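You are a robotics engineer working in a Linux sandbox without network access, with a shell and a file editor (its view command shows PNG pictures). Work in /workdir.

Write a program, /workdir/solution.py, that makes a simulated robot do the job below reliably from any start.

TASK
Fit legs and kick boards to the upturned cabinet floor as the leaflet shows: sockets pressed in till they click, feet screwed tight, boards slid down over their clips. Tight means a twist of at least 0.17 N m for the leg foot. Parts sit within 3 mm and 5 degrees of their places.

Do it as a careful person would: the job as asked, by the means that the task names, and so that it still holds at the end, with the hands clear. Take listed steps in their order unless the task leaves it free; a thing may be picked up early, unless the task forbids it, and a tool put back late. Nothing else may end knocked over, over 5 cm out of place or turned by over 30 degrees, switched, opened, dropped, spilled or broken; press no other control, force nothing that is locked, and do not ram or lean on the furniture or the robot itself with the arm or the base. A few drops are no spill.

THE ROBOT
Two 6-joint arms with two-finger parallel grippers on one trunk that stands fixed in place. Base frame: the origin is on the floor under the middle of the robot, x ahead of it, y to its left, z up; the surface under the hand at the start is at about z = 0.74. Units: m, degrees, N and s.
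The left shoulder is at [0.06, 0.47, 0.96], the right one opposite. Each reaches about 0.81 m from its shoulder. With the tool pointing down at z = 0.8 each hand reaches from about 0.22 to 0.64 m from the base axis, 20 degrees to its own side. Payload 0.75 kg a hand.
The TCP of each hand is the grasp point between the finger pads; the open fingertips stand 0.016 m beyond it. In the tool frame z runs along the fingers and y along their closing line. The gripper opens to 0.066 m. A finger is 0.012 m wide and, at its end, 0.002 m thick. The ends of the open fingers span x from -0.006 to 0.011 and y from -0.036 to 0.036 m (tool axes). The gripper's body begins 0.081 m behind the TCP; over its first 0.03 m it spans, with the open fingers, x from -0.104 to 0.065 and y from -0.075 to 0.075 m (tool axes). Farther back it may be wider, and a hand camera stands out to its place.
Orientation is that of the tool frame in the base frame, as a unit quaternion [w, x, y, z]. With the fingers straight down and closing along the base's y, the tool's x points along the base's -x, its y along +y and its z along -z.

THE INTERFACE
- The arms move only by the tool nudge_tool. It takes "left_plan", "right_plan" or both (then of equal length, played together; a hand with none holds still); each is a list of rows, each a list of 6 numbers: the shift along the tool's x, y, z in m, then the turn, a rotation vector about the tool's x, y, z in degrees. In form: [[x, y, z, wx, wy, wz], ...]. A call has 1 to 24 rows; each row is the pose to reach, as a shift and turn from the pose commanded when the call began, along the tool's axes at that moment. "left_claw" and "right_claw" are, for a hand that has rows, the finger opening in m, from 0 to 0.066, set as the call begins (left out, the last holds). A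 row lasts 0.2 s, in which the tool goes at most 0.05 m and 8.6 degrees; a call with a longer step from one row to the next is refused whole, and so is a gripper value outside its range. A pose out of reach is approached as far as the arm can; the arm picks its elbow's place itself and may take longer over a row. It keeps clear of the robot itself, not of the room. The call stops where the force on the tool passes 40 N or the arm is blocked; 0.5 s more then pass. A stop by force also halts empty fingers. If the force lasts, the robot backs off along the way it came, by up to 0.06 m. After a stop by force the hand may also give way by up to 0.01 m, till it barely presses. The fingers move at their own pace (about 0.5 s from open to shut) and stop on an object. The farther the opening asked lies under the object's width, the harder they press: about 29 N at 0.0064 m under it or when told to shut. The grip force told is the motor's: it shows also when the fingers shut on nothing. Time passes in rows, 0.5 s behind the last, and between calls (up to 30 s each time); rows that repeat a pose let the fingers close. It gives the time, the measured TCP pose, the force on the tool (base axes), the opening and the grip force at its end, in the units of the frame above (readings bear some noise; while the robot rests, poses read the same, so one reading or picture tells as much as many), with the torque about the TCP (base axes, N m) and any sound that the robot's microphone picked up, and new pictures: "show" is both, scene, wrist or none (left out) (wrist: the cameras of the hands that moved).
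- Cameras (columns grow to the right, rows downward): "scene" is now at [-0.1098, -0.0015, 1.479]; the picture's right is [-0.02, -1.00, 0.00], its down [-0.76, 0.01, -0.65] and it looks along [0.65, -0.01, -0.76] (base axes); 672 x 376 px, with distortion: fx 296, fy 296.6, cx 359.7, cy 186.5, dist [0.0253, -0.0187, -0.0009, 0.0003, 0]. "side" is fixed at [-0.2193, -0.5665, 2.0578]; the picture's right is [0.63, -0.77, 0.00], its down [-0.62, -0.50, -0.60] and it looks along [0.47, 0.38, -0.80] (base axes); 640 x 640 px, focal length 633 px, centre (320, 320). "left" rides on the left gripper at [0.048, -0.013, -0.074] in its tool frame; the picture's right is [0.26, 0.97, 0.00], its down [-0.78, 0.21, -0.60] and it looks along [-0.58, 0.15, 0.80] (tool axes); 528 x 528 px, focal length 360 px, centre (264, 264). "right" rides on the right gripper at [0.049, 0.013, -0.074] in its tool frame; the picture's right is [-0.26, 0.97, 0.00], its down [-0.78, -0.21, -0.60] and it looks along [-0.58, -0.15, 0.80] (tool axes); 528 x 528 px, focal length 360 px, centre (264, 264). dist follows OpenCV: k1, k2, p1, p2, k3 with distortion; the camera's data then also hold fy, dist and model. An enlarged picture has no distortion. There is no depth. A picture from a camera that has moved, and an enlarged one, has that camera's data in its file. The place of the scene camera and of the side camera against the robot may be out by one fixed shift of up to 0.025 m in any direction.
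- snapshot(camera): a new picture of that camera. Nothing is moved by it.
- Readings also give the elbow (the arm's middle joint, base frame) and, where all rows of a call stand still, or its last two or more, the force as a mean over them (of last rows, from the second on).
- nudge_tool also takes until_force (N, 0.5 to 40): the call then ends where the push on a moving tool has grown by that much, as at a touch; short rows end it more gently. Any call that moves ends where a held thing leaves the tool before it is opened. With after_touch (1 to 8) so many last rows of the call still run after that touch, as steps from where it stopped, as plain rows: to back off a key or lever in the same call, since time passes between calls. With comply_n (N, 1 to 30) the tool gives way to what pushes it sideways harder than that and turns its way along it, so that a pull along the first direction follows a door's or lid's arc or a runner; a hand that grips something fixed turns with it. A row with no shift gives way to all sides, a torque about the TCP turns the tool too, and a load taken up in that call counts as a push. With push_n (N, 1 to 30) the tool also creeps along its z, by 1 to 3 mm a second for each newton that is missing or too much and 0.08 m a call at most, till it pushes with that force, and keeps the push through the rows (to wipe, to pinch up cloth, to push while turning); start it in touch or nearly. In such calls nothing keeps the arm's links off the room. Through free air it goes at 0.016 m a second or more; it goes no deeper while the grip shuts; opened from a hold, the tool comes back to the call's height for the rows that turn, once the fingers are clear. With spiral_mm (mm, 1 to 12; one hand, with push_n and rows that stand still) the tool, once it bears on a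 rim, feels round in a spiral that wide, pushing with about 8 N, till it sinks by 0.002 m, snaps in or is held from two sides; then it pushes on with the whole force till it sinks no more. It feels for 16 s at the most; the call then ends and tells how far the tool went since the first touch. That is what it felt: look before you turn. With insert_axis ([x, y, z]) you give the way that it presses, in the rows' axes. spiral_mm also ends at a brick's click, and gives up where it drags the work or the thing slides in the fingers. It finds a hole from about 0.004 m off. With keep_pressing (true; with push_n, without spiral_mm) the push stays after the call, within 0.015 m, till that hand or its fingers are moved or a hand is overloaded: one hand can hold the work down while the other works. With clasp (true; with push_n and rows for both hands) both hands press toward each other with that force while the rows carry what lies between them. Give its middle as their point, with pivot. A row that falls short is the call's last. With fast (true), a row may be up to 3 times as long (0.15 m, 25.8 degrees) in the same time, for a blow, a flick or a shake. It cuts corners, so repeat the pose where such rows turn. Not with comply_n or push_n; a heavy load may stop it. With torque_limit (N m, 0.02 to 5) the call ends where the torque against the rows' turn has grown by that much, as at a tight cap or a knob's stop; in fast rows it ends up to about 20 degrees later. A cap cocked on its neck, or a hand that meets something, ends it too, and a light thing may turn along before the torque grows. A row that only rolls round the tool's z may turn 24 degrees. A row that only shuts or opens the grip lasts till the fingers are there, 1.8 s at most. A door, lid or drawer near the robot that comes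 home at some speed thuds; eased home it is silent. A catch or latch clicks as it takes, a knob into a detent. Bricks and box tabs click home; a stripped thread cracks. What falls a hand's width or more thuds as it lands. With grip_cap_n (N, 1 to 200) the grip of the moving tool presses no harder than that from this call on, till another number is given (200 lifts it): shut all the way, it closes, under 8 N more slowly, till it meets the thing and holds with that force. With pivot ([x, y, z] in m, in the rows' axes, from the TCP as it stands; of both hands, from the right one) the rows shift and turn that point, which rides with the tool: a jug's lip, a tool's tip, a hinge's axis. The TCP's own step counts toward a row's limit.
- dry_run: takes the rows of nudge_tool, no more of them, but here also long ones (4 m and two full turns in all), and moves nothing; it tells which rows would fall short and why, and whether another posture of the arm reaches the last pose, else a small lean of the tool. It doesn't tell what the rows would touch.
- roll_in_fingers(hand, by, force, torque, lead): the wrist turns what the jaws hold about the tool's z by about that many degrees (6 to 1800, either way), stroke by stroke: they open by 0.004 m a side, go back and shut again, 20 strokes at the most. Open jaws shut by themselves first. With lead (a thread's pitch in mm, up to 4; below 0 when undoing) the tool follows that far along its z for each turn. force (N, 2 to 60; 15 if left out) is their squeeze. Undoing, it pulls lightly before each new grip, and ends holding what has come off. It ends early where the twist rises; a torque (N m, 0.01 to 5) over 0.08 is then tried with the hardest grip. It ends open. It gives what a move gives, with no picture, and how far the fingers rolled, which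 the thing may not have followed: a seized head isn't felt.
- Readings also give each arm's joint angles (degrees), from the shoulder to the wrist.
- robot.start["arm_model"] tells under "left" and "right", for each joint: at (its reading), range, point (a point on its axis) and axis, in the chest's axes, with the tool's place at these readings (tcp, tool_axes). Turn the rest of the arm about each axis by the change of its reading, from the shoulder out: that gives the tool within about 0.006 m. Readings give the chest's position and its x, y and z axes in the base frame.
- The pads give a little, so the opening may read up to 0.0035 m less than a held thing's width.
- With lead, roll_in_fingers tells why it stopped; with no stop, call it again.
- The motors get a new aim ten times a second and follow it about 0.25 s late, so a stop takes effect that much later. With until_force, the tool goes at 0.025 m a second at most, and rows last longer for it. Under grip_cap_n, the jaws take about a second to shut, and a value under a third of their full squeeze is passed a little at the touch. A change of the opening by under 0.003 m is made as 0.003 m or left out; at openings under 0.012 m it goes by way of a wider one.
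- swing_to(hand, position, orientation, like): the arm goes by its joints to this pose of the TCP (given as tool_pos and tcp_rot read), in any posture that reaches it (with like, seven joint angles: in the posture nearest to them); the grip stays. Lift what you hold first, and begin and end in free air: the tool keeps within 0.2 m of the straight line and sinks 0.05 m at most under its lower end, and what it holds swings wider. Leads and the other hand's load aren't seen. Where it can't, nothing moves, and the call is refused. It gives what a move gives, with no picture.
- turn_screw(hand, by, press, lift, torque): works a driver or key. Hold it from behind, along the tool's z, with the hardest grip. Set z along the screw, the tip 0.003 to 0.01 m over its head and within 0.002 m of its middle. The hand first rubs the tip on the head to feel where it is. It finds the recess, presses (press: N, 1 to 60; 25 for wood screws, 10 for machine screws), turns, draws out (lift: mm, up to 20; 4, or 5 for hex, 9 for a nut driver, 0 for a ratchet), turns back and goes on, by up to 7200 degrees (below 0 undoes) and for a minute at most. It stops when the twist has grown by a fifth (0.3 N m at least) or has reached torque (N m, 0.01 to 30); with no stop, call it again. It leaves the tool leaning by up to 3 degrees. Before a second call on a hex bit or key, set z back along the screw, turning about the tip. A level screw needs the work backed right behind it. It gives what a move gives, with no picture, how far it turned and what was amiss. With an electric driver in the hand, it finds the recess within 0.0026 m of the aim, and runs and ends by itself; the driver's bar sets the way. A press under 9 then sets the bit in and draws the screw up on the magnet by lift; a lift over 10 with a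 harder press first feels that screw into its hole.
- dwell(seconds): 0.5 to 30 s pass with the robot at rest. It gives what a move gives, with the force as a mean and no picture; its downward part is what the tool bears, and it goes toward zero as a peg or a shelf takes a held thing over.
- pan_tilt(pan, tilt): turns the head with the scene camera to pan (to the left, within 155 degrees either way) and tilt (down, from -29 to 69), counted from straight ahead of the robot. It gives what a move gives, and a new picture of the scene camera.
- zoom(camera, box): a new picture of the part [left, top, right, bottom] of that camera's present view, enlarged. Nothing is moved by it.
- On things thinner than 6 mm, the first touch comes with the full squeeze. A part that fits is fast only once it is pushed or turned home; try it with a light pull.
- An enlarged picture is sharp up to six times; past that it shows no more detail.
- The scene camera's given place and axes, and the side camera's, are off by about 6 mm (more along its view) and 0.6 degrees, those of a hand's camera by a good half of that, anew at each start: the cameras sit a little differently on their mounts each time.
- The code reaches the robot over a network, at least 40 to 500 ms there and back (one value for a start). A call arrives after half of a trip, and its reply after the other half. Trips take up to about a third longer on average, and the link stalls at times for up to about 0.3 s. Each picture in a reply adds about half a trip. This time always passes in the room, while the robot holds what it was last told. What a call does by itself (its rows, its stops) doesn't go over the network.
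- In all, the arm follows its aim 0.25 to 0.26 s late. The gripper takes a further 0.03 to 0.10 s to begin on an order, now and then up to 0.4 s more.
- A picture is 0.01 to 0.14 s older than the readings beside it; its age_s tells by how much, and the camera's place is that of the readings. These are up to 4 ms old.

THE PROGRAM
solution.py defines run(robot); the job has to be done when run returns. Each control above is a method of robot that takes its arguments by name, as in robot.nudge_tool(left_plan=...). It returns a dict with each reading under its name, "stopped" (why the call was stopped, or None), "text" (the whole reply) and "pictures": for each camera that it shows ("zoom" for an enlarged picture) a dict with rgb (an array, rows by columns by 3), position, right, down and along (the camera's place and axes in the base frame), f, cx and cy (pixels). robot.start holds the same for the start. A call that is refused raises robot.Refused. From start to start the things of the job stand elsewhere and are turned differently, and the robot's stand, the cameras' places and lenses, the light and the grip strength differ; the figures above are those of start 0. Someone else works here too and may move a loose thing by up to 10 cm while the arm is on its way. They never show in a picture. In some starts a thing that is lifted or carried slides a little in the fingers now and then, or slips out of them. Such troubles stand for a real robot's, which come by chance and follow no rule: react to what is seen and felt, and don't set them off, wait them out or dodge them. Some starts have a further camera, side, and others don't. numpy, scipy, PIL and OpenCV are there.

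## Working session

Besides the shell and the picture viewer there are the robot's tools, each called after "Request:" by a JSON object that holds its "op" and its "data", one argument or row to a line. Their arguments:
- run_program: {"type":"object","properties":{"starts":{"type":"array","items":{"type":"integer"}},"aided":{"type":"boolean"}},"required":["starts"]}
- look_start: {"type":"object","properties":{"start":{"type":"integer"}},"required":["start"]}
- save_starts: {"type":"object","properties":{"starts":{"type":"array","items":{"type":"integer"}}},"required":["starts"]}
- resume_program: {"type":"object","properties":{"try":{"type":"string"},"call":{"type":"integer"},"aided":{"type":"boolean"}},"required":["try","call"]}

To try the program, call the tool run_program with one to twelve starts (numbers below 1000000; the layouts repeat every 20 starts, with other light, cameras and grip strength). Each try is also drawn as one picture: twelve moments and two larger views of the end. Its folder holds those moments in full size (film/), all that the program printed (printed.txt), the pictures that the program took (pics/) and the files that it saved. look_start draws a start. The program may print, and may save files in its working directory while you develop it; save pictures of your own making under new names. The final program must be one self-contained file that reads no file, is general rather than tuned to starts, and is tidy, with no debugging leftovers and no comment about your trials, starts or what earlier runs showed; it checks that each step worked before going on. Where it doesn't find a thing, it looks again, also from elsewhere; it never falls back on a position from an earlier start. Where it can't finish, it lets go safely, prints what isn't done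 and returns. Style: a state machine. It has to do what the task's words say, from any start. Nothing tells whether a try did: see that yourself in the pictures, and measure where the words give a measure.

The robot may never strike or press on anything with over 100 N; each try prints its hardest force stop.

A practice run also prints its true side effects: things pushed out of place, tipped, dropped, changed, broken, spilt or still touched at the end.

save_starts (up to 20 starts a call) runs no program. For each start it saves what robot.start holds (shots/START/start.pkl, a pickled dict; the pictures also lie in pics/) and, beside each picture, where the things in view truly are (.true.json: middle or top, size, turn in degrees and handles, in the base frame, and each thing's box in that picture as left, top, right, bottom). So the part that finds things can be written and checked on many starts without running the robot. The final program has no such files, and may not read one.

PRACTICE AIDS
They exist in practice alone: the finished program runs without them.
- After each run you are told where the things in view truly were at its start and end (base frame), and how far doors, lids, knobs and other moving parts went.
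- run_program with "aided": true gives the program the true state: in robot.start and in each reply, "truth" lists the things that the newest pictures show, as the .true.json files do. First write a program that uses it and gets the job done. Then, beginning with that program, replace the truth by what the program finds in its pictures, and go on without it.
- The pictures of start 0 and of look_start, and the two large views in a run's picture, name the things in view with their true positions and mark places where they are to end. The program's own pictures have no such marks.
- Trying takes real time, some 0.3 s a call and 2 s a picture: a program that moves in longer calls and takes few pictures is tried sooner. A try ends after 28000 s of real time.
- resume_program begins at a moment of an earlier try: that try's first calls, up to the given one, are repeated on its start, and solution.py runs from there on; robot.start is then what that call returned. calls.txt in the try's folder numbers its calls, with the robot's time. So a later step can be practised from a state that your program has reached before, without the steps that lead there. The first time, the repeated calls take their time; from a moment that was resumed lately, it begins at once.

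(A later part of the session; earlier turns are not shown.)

```bash
cd /workdir; cat src/p8_skills.py src/p9_job.py
```

```text
# ---------------------------------------------------------------- skills

ROOM = 30 * MM


class Hand(Arm):
    """An arm at work among the things on the bench."""

    def __init__(self, robot, side):
        super().__init__(robot, side)
        self.world = self.load = self.hold = self.width = None
        self.bias = np.zeros(6)

    # Moving about

    def room(self, path):
        """The clearance of the hand and its load in each of these postures."""
        tools = self.tool_at(path)
        gaps = arm_clearance(self.world, self, tools, self.opening, [self.load], most=ROOM)
        if self.load:
            points = apply(tools @ self.hold, self.load.kind.skin)
            gaps = np.minimum(gaps, clearance(self.world, points, [self.load], most=ROOM))
        return gaps

    def crowding(self, path):
        if np.isnan(path).any():
            return np.inf
        gaps = self.room(path)
        return np.mean((1 - gaps / ROOM) ** 4) + 10 * (gaps < 3 * MM).sum()

    def ascent(self, joints, height):
        """The freest way up from a posture."""
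        tool = self.tool_at(joints)
        rises = np.linspace(0, 1, 7)[:, None] * (height - tool[2, 3])
        if rises[-1] < 5 * MM:
            return joints[None]
        inward = (self.shoulder - tool[:3, 3]) * [1, 1, 0]
        ways = [self.solve(np.array([pose(rise * (UP + lean * unit(inward))) @ tool for rise in rises]))
                for lean in (0, 0.3, 0.7, 1.2)]
        ways.append(joints - rises / np.linalg.norm(inward) * [0, 1, 0, 0, 0, 0])
        return ways[np.argmin([self.crowding(way) + 0.01 * k for k, way in enumerate(ways)])]

    def travel(self, goal, claw=None):
        """Go to a posture over the top of everything."""
        options = []
        for height in (0.88, 0.93, 0.99, 1.06):
            up, down = self.ascent(self.joints, height), self.ascent(goal, height)
            tucked = [np.r_[way[-1, 0], self.rest[1:3], 0, self.rest[4], way[-1, 5]] for way in (up, down)]
            for via in ([], tucked[1:], tucked):
                corners = np.array([up[-1], *via, down[-1]])
                crowding = self.crowding(np.linspace(corners[:-1], corners[1:], 14).reshape(-1, 6)) * len(corners)
                options.append((crowding + 0.002 * len(options), [*up[1:], *np.repeat(corners, 2, 0), *down[-2::-1]]))
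                if crowding < 0.002:
                    break
            if min(option[0] for option in options) < 0.02:
                break
        self.follow(min(options, key=lambda option: option[0])[1], claw)

    def park(self):
        self.travel(self.rest)
        self.swing(self.rest)

    def grasp(self, claw):
        self.send([self.aim] * 4, claw)

    # Fine moves

    def stroke(self, tool, distances, way=-1, force=0.0, along=UP):
        """Aims that take the tool through these distances from a pose, going away (1) or toward it (-1)."""
        joints = self.solve(np.array([pose(distance * along) @ tool for distance in (*distances, distances[-1] + 5 * MM)]), SLACK)
        if np.isnan(joints).any():
            raise Trouble(f"the {self.side} arm cannot reach that far")
        rates = joints[-1] - joints[-2]
        self.sense = way * np.sign(rates) * (abs(rates) > 0.075 * DEG)
        return [one + self.lead(one, self.sense) + self.bias + self.yield_to(one, -force * along, self.tip(tool)) for one in joints[:-1]]

    def tip(self, tool):
        """The foot of the load, or else the point between the pads."""
        return (tool @ self.hold)[:3, 3] if self.load else apply(tool, PAD[None])[0]

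    def offset(self, tool):
        """How far the tip lies and is turned from where it would be with the tool in this pose."""
        return np.r_[self.tip(self.tool) - self.tip(tool), pose_step(self.tool @ inverse(tool))[3:]]

    def learn(self, tool, gain):
        self.bias = np.clip(self.bias + gain * (self.solve(tool, SLACK) - self.joints), -2 * DEG, 2 * DEG)

    def line_up(self, tool, distance, within, tries, along=UP):
        """Dip toward a pose again and again, learning where to aim, till the tip stops on its line."""
        goal = pose(distance * along) @ tool
        for _ in range(tries):
            self.send(self.stroke(goal, [8 * MM] * 2, 1, along=along)
                      + self.stroke(goal, np.array([7, 5.5, 4, 2.5, 1, 0, 0, 0]) * MM, along=along))
            offset, first = self.offset(goal), not self.bias.any()
            lever = self.load.kind.shape.high[0] if self.load else 0.02
            aligned = np.linalg.norm([*np.cross(offset[:3], along), offset[:3] @ along / 3, offset[5] * lever]) < within
            self.learn(goal, 0.9 if first else 0.3 if aligned else 0.5)
            if aligned:
                break

    # Taking and leaving

    def sight(self, thing):
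        """Measure a resting thing from close by."""
        kind, view = thing.kind, self.look(thing.corners, 20 * MM)
        others, found = screens(self.world.things, thing), []
        guesses = [thing.frame]
        if kind in (CLIPS, TRIMS) and kind.upright(thing.frame):
            guesses += [thing.frame @ spin for spin in turns(4)[1:]]
        if kind in (FEET, *BOARDS) and kind.upright(thing.frame) and not self.world.panel.covers(thing.middle[None])[0]:
            guesses.append(raised(thing.frame, 2 * BENCH_Z + POCKET - 2 * thing.corners[:, 2].min()))
        step = 1.5 * MM / kind.shape.radius / DEG
        for guess in guesses:
            frame = search_shape(kind.shape, guess, [view], 15 * MM, np.arange(-2, 3) * step, others)[0]
            found.append(fit_shape(kind.shape, frame, [view], blurs=(1.5, 0.8, 0.5), others=others))
        frame = max(found, key=lambda one: one[1])[0]
        frame, share = fit_shape(kind.shape, frame, [view], LEVEL, (0.8, 0.5, 0.3), others)
        if share < 0.3:
            self.world.things.remove(thing)
            raise Trouble(f"a {kind.name} is not where it was")
        thing.frame = frame

    def take(self, pick):
        """Close on a thing from the hover above it, and lift it."""
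        goal = pick.thing.frame @ pick.approach
        self.bias, back = np.zeros(6), unit(UP - goal[:3, 2])
        self.line_up(goal, 22 * MM, 2.5 * MM, 3, back)
        self.send(self.stroke(goal, np.array([17, 12, 8, 5, 3, 1.5, 0, 0, 0]) * MM, along=back))
        if np.linalg.norm(self.offset(goal)[:3] * [1, 1, 0.7]) > 2.2 * MM:
            self.learn(goal, 0.6)
            self.line_up(goal, 0, 2.2 * MM, 2, back)
        self.grasp(0)
        if abs(self.opening + 1.2 * MM - pick.width) > 3 * MM:
            self.grasp(pick.opening)
            raise Trouble(f"the fingers did not close on the {pick.thing.kind.name}")
        self.load, self.width = pick.thing, pick.width
        self.hold = step_pose(pose_step(inverse(self.tool) @ goal) * [1, 0, 1, 0, 1, 0]) @ inverse(pick.grip)
        self.follow(self.line(raised(goal, 0.03), 6 * MM))
        self.measure_load()

    def check_load(self):
        if self.opening < self.width - 6 * MM:
            lost, self.load = self.load, None
            self.world.things.remove(lost)
            raise Trouble(f"a {lost.kind.name} slipped out of the fingers")

    def measure_load(self, view=None):
        """Find how the load lies in the fingers."""
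        self.check_load()
        shape, frame = self.load.kind.shape, self.tool @ self.hold
        view = view or self.look(apply(frame, shape.corners))
        for reach, angles in ((4 * MM, (0,)), (14 * MM, np.arange(-20, 21, 4))):
            pad = apply(self.tool, PAD[None])[0]
            shifts = disc(reach, MM)[:, [0, 2, 1]] @ self.tool[:3, :3].T
            frames = [spun(frame, pad, pose(rotation=cv2.Rodrigues(self.tool[:3, 1] * angle * DEG)[0])) for angle in angles]
            scores = np.array([edge_scores(view, shape, one, shifts) for one in frames])
            which, where = np.unravel_index(scores.argmax(), scores.shape)
            found, share = fit_shape(shape, pose(shifts[where]) @ frames[which], [view], FREE, (1.5, 1, 0.5, 0.3, 0.2))
            if share > 0.45:
                break
        if share < 0.25:
            raise Trouble(f"the {self.load.kind.name} was not made out in the fingers")
        self.hold, self.load.frame = inverse(self.tool) @ found, found

    def let_go(self):
        """Open the fingers and draw them up from the load."""
        self.load.frame = self.tool @ self.hold
        self.grasp(self.width + 10 * MM)
        self.load = None
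        self.follow(self.line(raised(self.tool, 0.035), 6 * MM))

    def set_down(self, frame):
        """Stand the load on a free spot."""
        thing = self.load
        self.travel(self.solve(raised(frame @ inverse(self.hold), 0.03)))
        self.measure_load()
        tool = frame @ inverse(self.hold)
        self.bias = np.zeros(6)
        self.line_up(tool, 5 * MM, 2.5 * MM, 2)
        self.send(self.stroke(tool, np.array([3.5, 2, 0.5, -1, -2.5, -2.5]) * MM))
        self.let_go()
        thing.frame = frame

    # Fitting

    def guides(self, seat):
        """The things along which the load slides into a seat."""
        points = apply(self.world.floor @ seat.frame, seat.kind.shape.points)
        return [thing for thing in self.world.all(*seat.guides)
                if (thing.seat or thing.kind is PANELS) and thing.distance(points).min() < 3 * MM]

    def viewpoint(self, entry, guide):
        """A posture near the entry in which the hand's camera sees most of the guide past the load."""
        moves = np.array([[x, y, z] for x in (0, -20, 20, -45, 45) for y in (0, -20, 20, -45, 45) for z in (16, 30)]) * MM
        tools = np.array([pose(move) @ entry for move in moves])
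        joints = self.solve(tools)
        merits = np.full(len(moves), -np.inf)
        for k in np.flatnonzero(~np.isnan(joints[:, 0])):
            view = self.view_from(tools[k], self.opening)
            points = apply(guide.frame, guide.kind.shape.outline(apply(inverse(guide.frame), view.eye[None])[0])[1])
            points = points[np.linalg.norm(points - (entry @ self.hold)[:3, 3], axis=1) < 0.045]
            shown = view.clear(points, [(self.load.kind.shape, tools[k] @ self.hold, MM)]).sum() / max(1, len(points))
            merits[k] = shown - 4 * np.linalg.norm(moves[k]) - 5 * (self.room(joints[k:k + 1])[0] < 7 * MM)
        return joints[merits.argmax()]

    def survey_seat(self, seat, twin):
        """Measure the load and its guide in one picture; give the tool's pose at the entry."""
        guide = self.guides(seat)[0]
        start = raised(self.world.floor @ seat.frame @ twin, seat.depth)
        self.travel(self.viewpoint(start @ inverse(self.hold), guide))
        corners = apply(self.tool @ self.hold, seat.kind.shape.corners)
        view = self.look(np.r_[corners, start[:3, 3] + CORNERS * 0.03])
        self.measure_load(view)
        shape, others = guide.kind.shape, screens(self.world.things, guide)
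        frame = search_shape(shape, guide.frame, [view], 5 * MM, (0,), others, 0.8 * MM)[0]
        frame, share = fit_shape(shape, frame, [view], FREE if guide.kind is POSTS else UPRIGHT, (1, 0.5, 0.3, 0.2), others)
        if share < 0.25:
            raise Trouble(f"the place for the {seat.kind.name} was not made out")
        moved = frame @ inverse(guide.frame)
        start = spun(start, start[:3, 3], turn("z", heading(moved) / DEG))
        start[:3, 3] = apply(moved, start[None, :3, 3])[0]
        return start @ inverse(self.hold)

    def sunk(self, entry):
        return -self.offset(entry)[2]

    def peck(self, entry):
        """Dip the load's end into its guide, and aim better where it lands beside it; whether it went in."""
        self.send(self.stroke(entry, [8 * MM] * 2, 1) + self.stroke(entry, np.arange(7, -5, -1.5) * MM)
                  + self.stroke(entry, [-5.5 * MM] * 3, force=1.0))
        self.check_load()
        offset = self.offset(entry)
        if 1.5 * MM < self.sunk(entry) <= 4.5 * MM:
            self.send(self.stroke(self.tool, np.array([-1.5, -3, -4, -4, -4]) * MM, force=3.0))
        if self.sunk(entry) > 4.5 * MM:
            return True
        self.learn(pose(-offset[:3] * [1, 1, 0]) @ spun(self.tool, self.tip(self.tool), turn("z", -offset[5] / DEG)), 0.5)
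        return False

    def slide(self, entry, depth):
        """Take the load down along its guide."""
        while self.sunk(entry) < depth - 2.5 * MM:
            before = self.sunk(entry)
            for force in (0, 4, 9):
                heights = -np.linspace(self.sunk(entry), min(before + 20 * MM, depth), 7)
                self.send(self.stroke(entry, np.r_[heights, heights[-1]], force=force))
                if self.sunk(entry) > min(before + 8 * MM, depth - 2.5 * MM):
                    break
            else:
                return

    def press(self, entry, depth, forces):
        """Press the load home, harder and harder till it clicks; give how deep it went."""
        self.heard = ""
        for force in forces:
            self.send(self.stroke(pose((depth - self.sunk(entry)) * -UP) @ self.tool, [0] * 3, force=force))
            if self.heard:
                break
        reached = self.sunk(entry)
        self.send(self.stroke(self.tool, [0] * 2))
        return reached

    def enter(self, seat, twin):
        """Bring the load's end into its guide; give the tool's pose at the entry."""
        self.bias = np.zeros(6)
        for _ in range(4):
            entry = self.survey_seat(seat, twin)
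            self.line_up(entry, 3 * MM, 1.5 * MM, 2)
            if any(self.peck(entry) for _ in range(6)):
                return entry
            self.send(self.stroke(entry, [10 * MM] * 3, 1))
        raise Trouble(f"the {seat.kind.name} would not go in")

    def fit(self, seat, twin):
        """Set the load into a seat."""
        entry, depth = self.enter(seat, twin), seat.depth - seat.short
        if seat.kind is SOCKETS:
            self.press(entry, depth, (12, 18, 24, 30, 36, 43))
            if not self.heard:
                raise Trouble("the socket did not click")
        else:
            self.slide(entry, depth)
            if self.press(entry, depth, (3,)) < depth - 3 * MM:
                raise Trouble(f"the {seat.kind.name} stuck on its way down")
        thing = self.load
        self.let_go()
        thing.frame, thing.seat = self.world.floor @ seat.frame, seat
# ---------------------------------------------------------------- the job

class Job:
    """The state machine: each state is a method that gives the next one."""

    def __init__(self, robot):
        self.robot = robot
        self.hands = [Hand(robot, "left"), Hand(robot, "right")]
        self.head = self.world = self.seat = self.pick = self.routes = None
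        self.setbacks = 0

    def run(self, state=None):
        state = state or self.calibrate
        while state:
            try:
                state = state()
            except (Trouble, self.robot.Refused) as trouble:
                print(f"Setback: {trouble}")
                self.setbacks += 1
                state = self.recover

    def open_seats(self):
        """The seats still to be filled in the first step that is not done."""
        filled = [thing.seat for thing in self.world.things]
        return next(filter(None, ([seat for seat in step if seat not in filled] for step in STEPS)), [])

    def calibrate(self):
        for hand in self.hands:
            hand.swing(hand.rest)
        self.head = Head(self.robot)
        self.world = World(calibrate(self.head, self.hands))
        for hand in self.hands:
            hand.world = self.world
        return self.survey

    def survey(self):
        finder = Finder(self.head.overview(self.world.bench, 2, 3), self.world)
        finder.review()
        finder.complete()
        return self.choose

    def choose(self):
        if not self.open_seats():
            return None
        self.seat = self.open_seats()[0]
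        self.routes = Routes(self.world, self.hands, self.seat)
        cost, self.pick = self.routes.best_pick(self.world.loose(self.seat.kind))
        if cost > NEVER / 3:
            raise Trouble(f"no {self.seat.kind.name} is within reach")
        return self.fetch

    def fetch(self):
        pick, hand = self.pick, self.pick.arm
        hand.travel(hand.solve(backed(pick.thing.frame @ pick.approach, HOVER)), pick.opening)
        before = pick.thing.frame
        hand.sight(pick.thing)
        if (np.array(gap(before, pick.thing.frame)) > (6 * MM, 6 * DEG)).any():
            hand.park()
            return self.choose
        hand.take(pick)
        return self.deliver

    def deliver(self):
        hand, routes = self.pick.arm, self.routes
        grip = inverse(hand.hold)
        self.world.held = [hand.load]
        costs = routes.fitting_costs(hand, grip[None], np.array([hand.width]))[:, 0] + NEVER * (routes.extra[self.pick.index] >= 1)
        detour, spot = routes.set_down(hand, grip, hand.width, self.world.held)
        self.world.held = []
        if costs.min() < min(detour, NEVER):
            hand.fit(self.seat, routes.twins[costs.argmin()])
        elif spot is not None:
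            hand.set_down(spot)
        else:
            raise Trouble("no way on")
        hand.park()
        return self.check

    def check(self):
        world = self.world
        view = self.head.look(np.r_[world.panel.corners, raised(world.floor, 0.1)[None, :3, 3] + CORNERS * 0.1], 10 * MM)
        others = screens(world.things, world.panel)
        frame = search_shape(PANEL, world.floor, [view], 12 * MM, (-2, -1, 0, 1, 2), others)[0]
        world.move_floor(fit_shape(PANEL, frame, [view], others=others)[0])
        return self.survey if Finder(self.head.overview(world.bench, 1, 2), world).review() else self.choose

    def recover(self):
        if self.setbacks > 8 or any(hand.load for hand in self.hands):
            return None
        for hand in self.hands:
            hand.park()
        return self.survey


def run(robot):
    Job(robot).run()
```

```bash
cd /workdir; cat dev_rec.py build.py exp17.py show.py; cat runs/026_start3/o.txt | head -120
```

```text
import pickle as _pk, time as _tm, traceback as _tb, base64 as _b64, sys as _sys, builtins as _bi
np.set_printoptions(precision=2, suppress=True, linewidth=170)
KINDS = {k.name: k for k in PARTS + (STRIPS, RACKS, PANELS, CARDS)}
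SEATS = [s for step in STEPS for s in step]
SHAPES = {id(k.shape): k.name for k in KINDS.values()}
RESUME = None
R = None
class Recorder:
    def __init__(s, robot, first=0):
        global R; R = s
        s._r = robot; s.start = robot.start; s.Refused = robot.Refused; s.log = []; s.n = first; s.t0 = _tm.time(); s.out = open('o.txt', 'w'); s.hands = []; s.time = 0; s.spent = 0; s.fits = []; s.stroke = None
    def __getattr__(s, name):
        f = getattr(s._r, name)
        def call(**k):
            t = _tm.time(); r = f(**k); s.n += 1; s.time = r.get('time_s', s.time); s.spent += _tm.time() - t
            s.log.append(dict(n=s.n, name=name, args=k, reply={a: b for a, b in r.items() if a not in ('pictures', 'text')}, aims=[h.aim for h in s.hands]))
            if r.get('heard') or r.get('stopped'): s.say('   !!', name, r.get('heard'), r.get('stopped'))
            return r
        return call
    def say(s, *a):
        _bi.print(f'[{s.n}]', *a, file=s.out, flush=True)
    def save(s, **more):
        _pk.dump(dict(log=s.log, **more), open('log.pkl', 'wb'))
def mmdeg(T): return pose_step(T) * np.repeat([1e3, 1 / DEG], 3)
def base_diff(a, b): return np.r_[(b[:3, 3] - a[:3, 3]) * 1e3, pose_step(b @ inverse(a))[3:] / DEG]
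def extra(r): return [l for l in r['text'].split('\n') if not l.startswith(('left_', 'right_', 'chest', 'head', 'time', 'left joints', 'right joints'))]
def pack_things(things): return [(t.kind.name, t.frame, SEATS.index(t.seat) if t.seat else None, t.score) for t in things]
def unpack_things(rows): return [Thing(KINDS[n], f, None if s is None else SEATS[s], c) for n, f, s, c in rows]
def pack(job):
    w = job.world
    hands = [dict({k: v for k, v in h.__dict__.items() if k not in ('robot', 'world', 'load', 'lens')}, load=w.things.index(h.load) if h.load in w.things else None,
                  lens={k: v for k, v in h.lens.items() if k != 'rgb'}) for h in job.hands]
    v = job.head.whole
    return dict(n=R.n, hands=hands, things=pack_things(w.things), bench=w.bench, head=(job.head.correction, v.frame, v.focal, v.centre), seat=SEATS.index(job.seat) if job.seat else None)
def unpack(d, robot):
    class Fake: start = None
    real = Hand.__init__; Hand.__init__ = lambda *a: None
    job = Job(robot); Hand.__init__ = real
    things = unpack_things(d['things']); w = job.world = World(things[0].frame); w.things += things[1:]; w.bench = d['bench']
    for h, s in zip(job.hands, d['hands']):
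        h.__dict__.update(s); h.robot, h.world, h.load = robot, w, None if s['load'] is None else w.things[s['load']]
        h.lens = dict(h.lens, rgb=np.zeros((528, 528, 3), np.uint8))
    job.head = Head.__new__(Head); c, f, focal, centre = d['head']; job.head.robot, job.head.correction = robot, c
    job.head.whole = View(dict(rgb=np.zeros((376, 672, 3), np.uint8), f=focal, cx=centre[0] + .5, cy=centre[1] + .5), f)
    job.seat = None if d['seat'] is None else SEATS[d['seat']]
    return job
def pack_view(v):
    return dict(png=cv2.imencode('.png', v.rgb)[1], frame=v.frame, f=v.focal, cx=v.centre[0] + .5, cy=v.centre[1] + .5, **getattr(v, 'meta', {}))
def wrap(owner, name, before=None, after=None):
    real = getattr(owner, name, None)
    if real is None: return
    def call(*a, **k):
        if before: before(*a, **k)
        r = real(*a, **k)
        if after: after(r, *a, **k)
        return r
    setattr(owner, name, call)
def instrument():
    real_fit, count = fit_shape, itertools.count()
    def fit(shape, frame, views, free=LEVEL, blurs=(2.0, 1.0, 0.5, 0.3), others=(), *a, **k):
        r = real_fit(shape, frame, views, free, blurs, others, *a, **k); who = _sys._getframe(1).f_code.co_name
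        if who not in ('candidates', 'review'):
            _pk.dump(dict(who=who, kind=SHAPES[id(shape)], start=frame, found=r[0], share=r[1], free=free, views=[pack_view(v) for v in views],
                          others=[(SHAPES[id(s)], f, m) for s, f, m in others]), open(f'f{R.n:04d}_{next(count)}.pkl', 'wb'))
            R.share = r[1]; R.fits = getattr(R, 'fits', []) + [f'{r[1]:.2f}']
        return r
    globals()['fit_shape'] = fit
    globals()['print'] = lambda *a: (R.say('>>>', *a), _bi.print(*a))
    def shares(): s = ' '.join(getattr(R, 'fits', [])); R.fits = []; return s
    def meta(v, h, *a, **k): v.meta = dict(tool=h.tool, gap=h.opening)
    wrap(Arm, 'look', after=meta)
    def keep_overview(v, *a, **k): _pk.dump(pack_view(v), open(f'ov{R.n:04d}.pkl', 'wb'))
    wrap(Head, 'overview', after=keep_overview)
    def state(job, *a, **k): _pk.dump(pack(job), open(f's{R.n:04d}.pkl', 'wb'))
    def chosen(r, job):
        p = job.pick
        if r == job.fetch: R.say(f'== {job.seat.kind.name} #{SEATS.index(job.seat)} {p.arm.side} at', (p.thing.middle * 1e3).round(), f'tilt {tilt_of(p.thing.frame @ p.approach):.0f} cost {p.cost:.1f} t={R.time:.0f} real={_tm.time() - R.t0:.0f}/{R.spent:.0f}')
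    wrap(Job, 'choose', state, chosen); wrap(Job, 'deliver', state)
    def seen0(h, t): R.was = t.frame
    wrap(Hand, 'sight', seen0, lambda r, h, t: R.say('  seen', base_diff(R.was, t.frame)[[0, 1, 2, 5]], shares()))
    def hold0(h, *a, **k): R.was = h.hold
    wrap(Hand, 'measure_load', hold0, lambda r, h, *a, **k: R.say('  in hand', base_diff(R.was, h.hold), f'gap {h.opening * 1e3:.1f}', shares()))
    wrap(Hand, 'take', lambda *a: setattr(R, 'entry', None))
    def seat1(e, h, seat, twin): R.entry = e; R.say('  entry', base_diff(raised(h.world.floor @ seat.frame @ twin, seat.depth), e @ h.hold)[[0, 1, 2, 5]], shares(), f'tilt {tilt_of(e):.0f}', (h.solve(e) / DEG).round())
    wrap(Hand, 'survey_seat', after=seat1)
    def stroke0(h, tool, heights, way=-1, force=0.0, *a, **k): R.stroke = (getattr(R, 'entry', tool) if h.load and getattr(R, 'entry', None) is not None else tool, heights[-1], force if h.load else -1)
    wrap(Hand, 'stroke', stroke0)
    def sent(r, h, *a, **k):
        if R.stroke:
            tool, height, force = R.stroke
            R.say(f'    to {height * 1e3:.1f} F{force:.0f}:' if force >= 0 else '    free', (h.offset(tool) * np.repeat([1e3, 1 / DEG], 3)).round(1), h.force.round())
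        R.stroke = None
    wrap(Arm, 'send', after=sent)
    def rev0(f): R.was = list(f.world.things)
    wrap(Finder, 'review', rev0, lambda r, f: r and R.say('  GONE', [(t.kind.name, (t.middle[:2] * 1e3).round().tolist(), round(t.score, 2)) for t in R.was if t not in f.world.things]))
    wrap(Finder, 'complete', rev0, lambda r, f: R.say('  NEW', [(t.kind.name[:6], *(t.middle[:2] * 1e3).round().astype(int).tolist(), round(float(t.score), 2), 'up' if t.kind.upright(t.frame) else 'LYING') for t in f.world.things if t not in R.was and (len(R.was) > 1 or t.score < .5)], 'missing', [k.name for k in PARTS if f.world.missing(k)]))
    wrap(World, 'move_floor', lambda w, f: R.say('  floor', base_diff(w.floor, f)[[0, 1, 5]], shares()))
def begin(robot):
    d = _pk.loads(_b64.b64decode(RESUME)) if RESUME else None
    robot = Recorder(robot, d['n'] if d else 0); instrument()
    job = unpack(d, robot) if d else Job(robot); robot.hands = job.hands
    return robot, job
def resume_state(job):
    hand = next((h for h in job.hands if h.load), None)
    if not hand: return job.choose
    job.routes = Routes(job.world, job.hands, job.seat); grip = inverse(hand.hold); r = job.routes
    k = np.abs(r.twins[:, None] @ r.grips - grip).sum((2, 3)).min(0).argmin()
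    job.pick = Pick(0, hand.load, hand, grip, grip, k, hand.width, hand.width + .01)
    return job.deliver
def main(robot, job):
    job.run(resume_state(job) if RESUME else None)
def run(robot):
    robot, job = begin(robot)
    try: main(robot, job)
    except Exception: robot.say(_tb.format_exc()); _bi.print(_tb.format_exc()[-300:])
    robot.say(f'END t={robot.time:.0f} real={_tm.time() - robot.t0:.0f}/{robot.spent:.0f}'); robot.save(last=pack(job) if job.world else None)
"""python3 build.py                     -> solution.py (final)
   python3 build.py dev [exp.py] [runs/X/sNNNN.pkl] -> with recorder, extra files, a state to resume from
   python3 build.py lib                 -> lib.py (for offline work)"""
import base64, glob, sys
text = '\n\n'.join(open(f).read().strip('\n') + '\n' for f in sorted(glob.glob('/workdir/src/p*.py')))
dev = '\n\n' + open('/workdir/dev_rec.py').read()
open('/workdir/lib.py', 'w').write(text + dev)
if sys.argv[1:] != ['lib']:
    if sys.argv[1:]:
        text += dev
    for f in sys.argv[2:]:
        text += '\n\n' + (open(f).read() if f.endswith('.py') else f'RESUME = {base64.b64encode(open(f, "rb").read())!r}\n')
    compile(text, 'solution.py', 'exec')
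    open('/workdir/solution.py', 'w').write(text)
PITCH = 3 * MM
def sweep(h, tools, force=0.0):
    joints = h.solve(tools, SLACK); rates = np.gradient(joints, axis=0) if len(joints) > 1 else 0 * joints
    return [j + h.lead(j, np.clip(r / (0.6 * DEG), -1, 1)) + h.bias + h.yield_to(j, -force * UP, apply(t, PAD[None])[0]) for j, r, t in zip(joints, rates, tools)]
def main(robot, job):
    job.calibrate(); job.survey(); w = job.world
    leg = 1 if abs(w.floor[1, 3] - .05) < .02 else 3
    for k in (0, 1, 4):
        seat = next(s for s in STEPS[k] if np.allclose(s.frame[:2, 3], LEGS[leg][:2]))
        job.open_seats = lambda: [s for s in [seat] if s not in [t.seat for t in w.things]]
        job.run(job.choose)
    foot = next(t for t in w.all(FEET) if t.seat); foot.frame = raised(foot.frame, seat.short)
    _pk.dump(pack(job), open(f'foot{R.n:04d}.pkl', 'wb'))
    arcs = [best_sweep(w, h, foot) for h in job.hands]
    h, arc = max(zip(job.hands, arcs), key=lambda p: len(p[1]))
    R.say('sweep', h.side, len(arc) * 5, tilt_of(arc[0]), (h.solve(pose(wheel_of(foot.frame)) @ arc[[0, len(arc) // 2, -1]]) / DEG).round())
    home = wheel_of(w.floor @ seat.frame); centre = wheel_of(foot.frame); h.bias = np.zeros(6)
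    def note(tag, goal): R.say(tag, (h.offset(goal) * np.repeat([1e3, 1 / DEG], 3)).round(1), 'lag', ((h.aim - h.joints - h.lead(h.joints, 0)) / DEG).round(1), 'F', h.force.round(), 'M', h.moment, f'gap {h.opening * 1e3:.1f}', R.log[-1]['reply'][h.side + '_grasp_force'])
    def floor():
        view = job.head.look(w.panel.corners, 10 * MM); others = screens(w.things, w.panel)
        frame = search_shape(PANEL, w.floor, [view], 12 * MM, np.arange(-10, 11), others)[0]
        w.move_floor(fit_shape(PANEL, frame, [view], others=others)[0])
    h.travel(h.solve(raised(pose(centre) @ arc[0], 0.03)), OPEN)
    h.send(h.stroke(pose(centre) @ arc[0], np.array([20, 12, 6, 3, 0, 0]) * MM))
    total = 0; last = 1; caps = [4, 6, 9, 13, 20]
    for k in range(45):
        view = h.look(foot.corners, 15 * MM)
        frame = search_shape(FOOT, foot.frame, [view], 8 * MM, (0,))[0]
        foot.frame, share = fit_shape(FOOT, frame, [view], UPRIGHT, (1.5, .8, .5, .3))
        home = wheel_of(w.floor @ seat.frame); seen = wheel_of(foot.frame)
        R.say(f'stroke {k} total {total}', (seen - home) * 1e3, f'{share:.2f}')
        centre = np.r_[home[:2], max(seen[2] + MM, home[2])]
        near = seen[2] - home[2] < 1.0 * MM + len(arc) * 5 / 360 * PITCH
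        if total > 1500 and abs(seen[2] - last) < .3 * len(arc) * 5 / 360 * PITCH and len(caps) > 1: caps.pop(0)
        last = seen[2]
        tools = raised(pose(centre) @ arc, -np.arange(len(arc)) * 5 / 360 * PITCH)
        tools = tools[::3 if tilt_of(arc[0]) < 1 else 1]
        if caps[0] > 4: tools = tools[:3 if tilt_of(arc[0]) < 1 else 7]
        aims = sweep(h, tools, 1.0 if k < 2 else 0)
        h.send(aims[:1] * 6 + aims + aims[-1:], 0, grip_cap_n=caps[0], fast=bool(tilt_of(arc[0]) < 1)); note(f'   turned cap {caps[0]}', tools[-1]); total += len(arc) * 5 - 5
        aims = sweep(h, tools[::-1][::1 if tilt_of(arc[0]) < 1 else 2]) + sweep(h, tools[:1])
        h.send([h.aim] * 3 + aims, OPEN, fast=True); note('   back', tools[0])
        h.learn(tools[0], 0.3)
        if near or k % 4 == 0: floor()
        if len(caps) == 1: break
    h.follow(h.line(raised(h.tool, 0.04))); h.park(); floor()
"""show.py RUN call[_k] ... : overlays of the fits made at these calls -> tmp/s.jpg"""
from dv import *
import sys
def unview(d):
    v=View(dict(d,rgb=cv2.imdecode(d['png'],1)),d['frame']); v.d=d
    if 'gap' in d: v.screens=[(Hulls(finger(1,d['gap'])+finger(-1,d['gap'])),d['tool'],2.5*MM)]
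    return v
def fits(run,pat):
    for f in sorted(glob.glob(f'runs/{run}/f{pat}*.pkl'),key=lambda f:(f.split('/')[-1][:5],int(f.split('_')[-1][:-4]))):
        d=pickle.load(open(f,'rb')); d['views']=[unview(v) for v in d['views']]; d['others']=[(KINDS[n].shape,fr,m) for n,fr,m in d['others']]; d['shape']=KINDS[d['kind']].shape; d['name']=f.split('/')[-1][1:-4]
        yield d
if __name__=='__main__':
    ims=[]
    for c in sys.argv[2:]:
        for d in fits(sys.argv[1],c.zfill(4) if '_' not in c else c.split('_')[0].zfill(4)+'_'+c.split('_')[1]):
            for v in d['views']:
                I=draw(v,[(d['shape'],d['found'])],1,d['others']); cv2.putText(I,f"{d['name']} {d['who']} {d['share']:.2f}",(4,16),0,.5,(255,255,0),1); ims.append(I)
    grid(ims,min(len(ims),3 if len(ims)<7 else 4),'tmp/s.jpg',1 if len(ims)<7 else .8)
[63]   NEW [('strip', 565, -371, 0.41, 'up')] missing []
[63] == socket #0 right at [ 376. -209.  760.] tilt 50 cost 1.6 t=107 real=158/122
[66]   seen [-0.71  0.57  0.    0.14] 0.84 0.74
[67]     free [ 0.7  0.7  0.4  0.2 -0.1  0.2] [-1. -2.  2.]
[68]     free [-0.3  0.2  0.9 -0.3 -0.2 -0. ] [-1. -3.  2.]
[71]   in hand [-0.33 -0.4   0.7   0.04  0.42  0.12] gap 40.0 0.81
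[73]   in hand [ 0.22 -0.03 -0.11 -0.08  0.32  0.04] gap 40.0 0.78
[73]   entry [ 0.2  -0.52  0.4  -0.03] 0.56 tilt 51 [ 45.  67.  43. -56.  40.  70.]
[74]     to 0.0 F0: [ 0.2  0.4  2.7  0.  -0.1 -0.1] [-4. -5.  1.]
[75]     to -5.5 F1: [ 1.3  1.4 -0.1  0.2 -0.5  0.3] [-3. -2.  4.]
[76]     to -5.5 F1: [-0.1 -0.1 -2.4  0.3 -0.1 -0.2] [-7. -5.  4.]
[77]     to -4.0 F3: [ 0.1 -0.1 -3.4  0.3  0.  -0.3] [-8. -7.  7.]
[78]     to -5.5 F1: [ 2.2  1.9 -0.   0.5 -0.7  0.2] [-2. -1.  5.]
[79]     to -5.5 F1: [ 0.8  0.3 -0.2  0.6 -0.4  0.1] [-6. -6.  4.]
[80]     to -5.5 F1: [-0.6 -0.4 -1.2  0.1 -0.5  0.1] [-8. -8.  7.]
[81]     to -5.5 F1: [-0.4 -0.4 -1.4  0.2 -0.4 -0.3] [-4. -4.  4.]
[82]     to 10.0 F0: [-2.4 -1.5  9.4 -0.3  0.3  0.1] [ 6.  5. -3.]
[84]   in hand [ 0.36 -0.05 -0.51  0.02  1.31 -0.11] gap 40.0 0.77
[84]   entry [-1.46 -1.07  0.52  0.09] 0.58 tilt 52 [ 46.  66.  45. -60.  39.  74.]
[85]     to 0.0 F0: [-0.8 -1.6  5.4  0.   0.1  0.1] [-3. -3.  1.]
[86]     to 0.0 F0: [ 0.3 -1.4  2.3  0.1 -0.3  0.1] [-4. -5.  3.]
[87]     to -5.5 F1: [ 0.4 -0.1 -2.6  0.1 -0.2 -0.1] [-6. -5.  5.]
[88]     to -4.0 F3: [ 0.7  0.1 -3.1  0.2 -0.3 -0.1] [-4. -3.  5.]
[89]     to -5.5 F1: [ 0.5  0.2 -0.8  0.1 -0.4 -0. ] [-9. -8.  7.]
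[90]     to -5.5 F1: [-0.3 -0.6 -2.5  0.  -0.2 -0. ] [-6. -6.  4.]
[91]     to -4.0 F3: [ 0.1 -0.6 -3.   0.1 -0.3 -0.1] [-3. -2.  5.]
[92]     to -5.5 F1: [ 0.8  0.7 -0.5  0.4 -0.5  0.2] [-6. -5.  6.]
[93]     to -5.5 F1: [ 1.1  0.1 -0.6  0.2 -0.5  0. ] [-5. -6.  6.]
[94]     to -5.5 F1: [ 0.4 -0.4 -0.7  0.2 -0.5  0. ] [-3. -3.  5.]
[95]     to 10.0 F0: [-3.2 -3.2  7.6 -0.4  0.4 -0.1] [ 6.  6. -4.]
[97]   in hand [ 0.21 -0.07 -0.36  0.12  0.9  -0.19] gap 40.0 0.77
[97]   entry [-4.38 -2.31  0.33  0.3 ] 0.59 tilt 53 [ 46.  65.  48. -63.  38.  78.]
[98]     to 0.0 F0: [-3.2  1.2  2.4 -0.1  0.1  0.2] [-4. -4.  2.]
[99]     to 0.0 F0: [-2.4  1.6  3.1 -0.1  0.1  0.4] [-4. -3.  2.]
[100]     to -5.5 F1: [ 1.1  0.5 -3.2  0.2 -0.4 -0.2] [-9. -8.  6.]
[101]     to -4.0 F3: [ 1.3  0.7 -5.1 -0.  -0.4 -0.1] [-8. -7. 10.]
[102]     to 0.0 F12: [ 1.9  1.2 -7.4  0.3 -0.4 -0.2] [-7. -6. 16.]
[103]    !! nudge_tool snap None
[103]     to 0.0 F18: [  2.2   1.3 -11.8   0.5  -0.2  -0.3] [-4. -4. 18.]
[104]     to 0.0 F0: [  3.2   1.6 -11.2   0.5  -0.2  -0.5] [-10.  -8.   5.]
[110]   floor [-1.89 -0.63  0.16] 0.82
[112] == post #4 right at [389. -89. 780.] tilt 50 cost 1.3 t=260 real=362/322
[115]   seen [0.67 0.68 0.   0.71] 0.85 0.78
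[116]     free [ 0.5 -0.5 -0.3  0.1 -0.1 -0.2] [-2. -2.  2.]
[117]     free [ 0.   0.5  0.2 -0.  -0.1  0.2] [-2. -2.  2.]
[120]   in hand [ 1.37 -0.32  0.5  -1.03  0.36  0.96] gap 29.3 0.83
[125]   in hand [ 7.63 -0.17 10.74  0.54 11.05 -0.5 ] gap 29.0 0.42 0.54
[125]   entry [ 1.5  -0.97  0.64 -0.29] 0.63 tilt 39 [  43.   68.   25.  -32.   57. -135.]
[126]     to 0.0 F0: [-0.9 -0.7  2.6 -0.3  0.2 -0.1] [-3. -4.  0.]
[127]     to -5.5 F1: [ 2.9  2.4 -2.2  0.4 -1.1  0.3] [-0. -0.  7.]
[128]     to -4.0 F3: [ 7.2  2.3 -3.2  0.5 -2.1  0.5] [4. 3. 9.]
[129]     to -5.5 F1: [ 2.4  2.3 -2.8  0.5 -1.3  0.2] [4. 4. 6.]
[130]     to -4.0 F3: [ 4.6  2.2 -2.9  0.6 -2.1  0.3] [-4. -4.  5.]
[131]     to -5.5 F1: [ 3.7  3.9  4.5  1.3 -1.5 -0.2] [ 1. -0.  1.]
[132]     to -5.5 F1: [ 2.8  1.7 -2.6  0.8 -1.3 -0.5] [-4. -3.  0.]
[133]     to -4.0 F3: [ 6.1  1.8 -2.8  1.5 -2.3 -0.8] [-5. -5.  1.]
[134]     to -5.5 F1: [ 5.1  0.7  0.2  0.7 -1.6 -0.5] [-3. -2.  0.]
[135]     to -5.5 F1: [ 6.7 -0.2 -0.   0.2 -2.1 -0.1] [5. 5. 4.]
[136]     to 10.0 F0: [ 7.3  0.7 25.1  0.7 -2.3 -0.4] [-3. -3. -1.]
[138]   in hand [-0.19  0.15  2.67 -0.11 -0.3  -0.13] gap 29.0 0.47
[138]   entry [ 0.54 -1.03  0.29 -0.25] 0.69 tilt 39 [  44.   65.   29.  -33.   55. -134.]
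[139]     to 0.0 F0: [ 6.5 -0.8 10.3  0.4 -2.3 -0.4] [ 4.  3. -0.]
[140]     to 0.0 F0: [ 3.8  1.3 12.5  0.6 -1.4 -0.4] [0. 2. 1.]
[141]     to -5.5 F1: [ 1.7  2.2 -4.3  0.1 -0.8  0.3] [ 0. -1.  2.]
[142]     to -4.0 F3: [ 2.1  2.  -4.3  0.1 -0.9  0.3] [-3. -4.  5.]
[143]     to -5.5 F1: [-0.8  1.5 -3.9  0.1 -0.5  0.3] [3. 4. 3.]
[144]     to -4.0 F3: [ 0.6  1.7 -4.   0.2 -1.3 -0. ] [2. 3. 5.]
[145]     to -5.5 F1: [-1.2  1.6 -3.7 -0.  -0.6  0.1] [4. 4. 3.]
[146]     to -4.0 F3: [-0.1  1.6 -4.1  0.2 -1.4 -0.2] [2. 3. 6.]
[147]     to -5.5 F1: [-0.1  1.9 -4.2  0.1 -0.7  0. ] [3. 3. 3.]
[148]     to -4.0 F3: [ 1.5  2.2 -4.4  0.3 -1.7 -0.1] [4. 4. 9.]
[149]     to -5.5 F1: [-1.5  1.2 -3.7  0.1 -0.4 -0.1] [1. 1. 0.]
[150]     to -4.0 F3: [-0.4  1.8 -4.1  0.3 -1.4 -0.1] [4. 5. 6.]
[151]     to -5.5 F1: [ 0.2  1.4 -4.2  0.3 -0.7  0.1] [1. 3. 2.]
[152]     to -4.0 F3: [ 1.8  1.6 -4.2  0.4 -1.7  0.5] [4. 5. 8.]
[153]     to 10.0 F0: [ 0.3  3.5 24.8  1.  -1.2  0.2] [ 8.  8. -2.]
[155]   in hand [ 1.02 -0.15  0.05  0.2   0.75  0.01] gap 29.0 0.46
[155]   entry [ 0.01 -1.04 -0.08 -0.23] 0.70 tilt 38 [  43.   66.   27.  -32.   57. -135.]
[156]     to 0.0 F0: [ 2.2 -4.5  5.1  0.2 -0.5 -0.4] [-2. -4.  0.]
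[157]     to 0.0 F0: [ 1.8 -2.4  4.4  0.  -0.4 -0.2] [2. 2. 0.]
[158]     to -5.5 F1: [ 1.4 -1.  -0.8  0.3 -0.3 -0.3] [-6. -6.  1.]
[159]     to -5.5 F1: [ 0.7  1.9 -3.2  0.3 -0.6  0.4] [5. 5. 5.]
[160]     to -4.0 F3: [ 1.5  2.2 -3.3  0.5 -1.2  0.7] [4. 3. 7.]
[161]     to -5.5 F1: [ 0.8  2.1 -3.3  0.3 -0.8  0.1] [5. 5. 5.]
[162]     to -4.0 F3: [ 1.8  2.3 -3.3  0.3 -1.2  0.2] [2. 2. 6.]
[163]     to -5.5 F1: [-1.4  1.3 -2.9  0.2 -0.6  0.3] [3. 4. 3.]
[164]     to -4.0 F3: [-0.7  1.5 -3.1  0.4 -1.2  0.5] [3. 2. 5.]
[165]     to -5.5 F1: [-1.   1.6 -3.   0.2 -0.6  0.1] [5. 6. 5.]
[166]     to -4.0 F3: [-0.8  1.8 -3.1  0.4 -1.1  0.4] [3. 4. 7.]
[167]     to -5.5 F1: [ 1.  -0.4 -0.9 -0.2 -1.   0.2] [4. 5. 6.]
[168]     to 10.0 F0: [-1.6  1.3 20.   0.6 -0.2 -0.1] [-3. -3. -2.]
[170]   in hand [-0.12  0.03  0.23  0.05 -0.1  -0.08] gap 29.0 0.47
[170]   entry [ 0.24 -1.11  0.17 -0.23] 0.69 tilt 38 [  44.   66.   27.  -32.   57. -135.]
[171]     to 0.0 F0: [ 1.  -4.9  3.4 -0.1  0.  -0.6] [3. 2. 0.]
[172]     to 0.0 F0: [-0.  -2.1  4.   0.  -0.1 -0.4] [-6. -6. -0.]
[173]     to -5.5 F1: [ 0.6  1.7 -3.7  0.3 -0.6  0.2] [2. 2. 4.]
[174]     to -4.0 F3: [ 1.7  2.1 -3.9  0.3 -1.1  0.3] [ 0. -1.  7.]
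[175]     to -5.5 F1: [ 0.5  2.  -3.4  0.2 -0.8  0.2] [6. 6. 4.]
[176]     to -4.0 F3: [ 1.   2.2 -3.6  0.4 -1.2  0.2] [5. 4. 7.]
[177]     to -5.5 F1: [-0.9  1.9 -3.6  0.2 -0.6  0.3] [5. 5. 6.]
[178]     to -4.0 F3: [-0.9  2.2 -3.5  0.4 -1.3  0.5] [3. 5. 8.]
[179]     to -5.5 F1: [-2.9  0.9 -3.2  0.2 -0.1 -0.3] [-7. -6.  3.]
[180]     to -4.0 F3: [-1.8  1.3 -3.4  0.5 -0.9 -0. ] [7. 5. 7.]
[181]     to -5.5 F1: [ 0.4  1.2 -3.8  0.3 -0.5  0.1] [4. 3. 3.]
[182]     to -4.0 F3: [ 1.8  1.6 -4.   0.5 -1.2  0.5] [4. 5. 9.]
[183]     to -5.5 F1: [ 0.4  1.4 -3.7  0.3 -0.7  0.1] [4. 6. 5.]
[184]     to -4.0 F3: [ 0.8  1.5 -3.8  0.5 -1.4  0.6] [4. 4. 8.]
[185]     to 10.0 F0: [-0.1  2.2 24.6  1.  -0.9 -0.1] [-6. -5. -1.]
[185] >>> Setback: the post would not go in
[185] == foot #12 right at [ 365. -357.  759.] tilt 45 cost 1.0 t=461 real=694/653
[188]   seen [-0.76 -0.4   0.    3.42] 0.83 0.43 0.69
[189]     to 0.0 F0: [-2.3 -1.3 -1.  -0.1  0.  -0.1] [-1.  0.  1.]
[190]     to 0.0 F0: [ 0.5  0.8  0.2 -0.  -0.2  0.3] [0. 2. 2.]
[191]     to 0.0 F0: [ 0.1 -0.8  0.8 -0.3  0.1  0.1] [0. 1. 2.]
[194]   in hand [ 0.04 -0.29  0.16 -0.78  0.46  0.39] gap 47.0 0.64
[194] Traceback (most recent call last):
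  File "solution.py", line 1968, in run
    try: main(robot, job)
         ~~~~^^^^^^^^^^^^
  File "solution.py", line 1983, in main
```

```bash
cd /workdir; cat dv.py tools.py | head -80; python3 show.py 026_start3 120 125 138 155
```

```text
from lib import *
import pickle
from tools import grid
np.set_printoptions(precision=2, suppress=True, linewidth=170)
def load(run):
    D=pickle.load(open(f'/workdir/runs/{run}/views.pkl','rb')); out=[]
    for d in D['views']:
        v=View(d,d['frame']); v.d=d; v.tag=d['tag']; out.append(v)
    return out,D['cal']
def fingers(v,m=1.0*MM):
    if 'gap' in v.d and v.tag!='hand': v.screens=[(Hulls(finger(1,v.d['gap'])+finger(-1,v.d['gap'])),v.d['tool'],m)]
def draw(v,items,k=1,others=()):
    I=cv2.resize(np.clip((v.rgb/255.)**.7*255,0,255).astype(np.uint8),None,fx=k,fy=k,interpolation=cv2.INTER_CUBIC)
    for shape,frame in items:
        i,p,s,c=shape.outline(apply(inverse(frame),v.eye[None])[0]); w=apply(frame,p); ok=v.clear(w,others)
        for q,cc in zip(v.pixels(w[ok]),c[ok]): cv2.circle(I,tuple((((q+.5)*k-.5)*16).astype(int)),16,(0,255,0) if cc else (255,0,255),-1,cv2.LINE_AA,4)
    return I
KIND={'leg socket':(SOCKET,0),'leg post':(POST,0),'kick board clip':(CLIP,270),'leg foot':(FOOT,0),'corner trim':(TRIM,90),'long kick board':(LONG_BOARD,0),'short kick board':(SHORT_BOARD,0)}
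def true_pose(t):
    S,k=KIND[t['name']]; return S,level_pose(*t['centre'],(t['yaw']+k)*DEG)@pose(-S.middle)
import glob, json
def L(s): return load(glob.glob(f'/workdir/runs/01[67]_start{s}')[0].split('/')[-1])
def truth(s):
    th={}
    for f in glob.glob(f'/workdir/shots/{s}/pics/*.true.json'):
        for t in json.load(open(f))['things']: th[(t['name'],tuple(t['centre']))]=t
    return list(th.values())
import numpy as np, cv2, json, sys
from PIL import Image
def grid(files, cols, out, scale=1.0):
    ims=[np.array(Image.open(f).convert('RGB')) if isinstance(f,str) else f for f in files]
    ims=[cv2.resize(i,None,fx=scale,fy=scale,interpolation=cv2.INTER_CUBIC if scale>1 else cv2.INTER_AREA) if scale!=1 else i for i in ims]
    h=max(i.shape[0] for i in ims); w=max(i.shape[1] for i in ims)
    rows=(len(ims)+cols-1)//cols
    G=np.zeros((rows*h,cols*w,3),np.uint8)
    for k,i in enumerate(ims):
        G[(k//cols)*h:(k//cols)*h+i.shape[0],(k%cols)*w:(k%cols)*w+i.shape[1]]=i
    Image.fromarray(G).save(out)
if __name__=='__main__':
    grid(sys.argv[4:],int(sys.argv[1]),sys.argv[3],float(sys.argv[2]))
```

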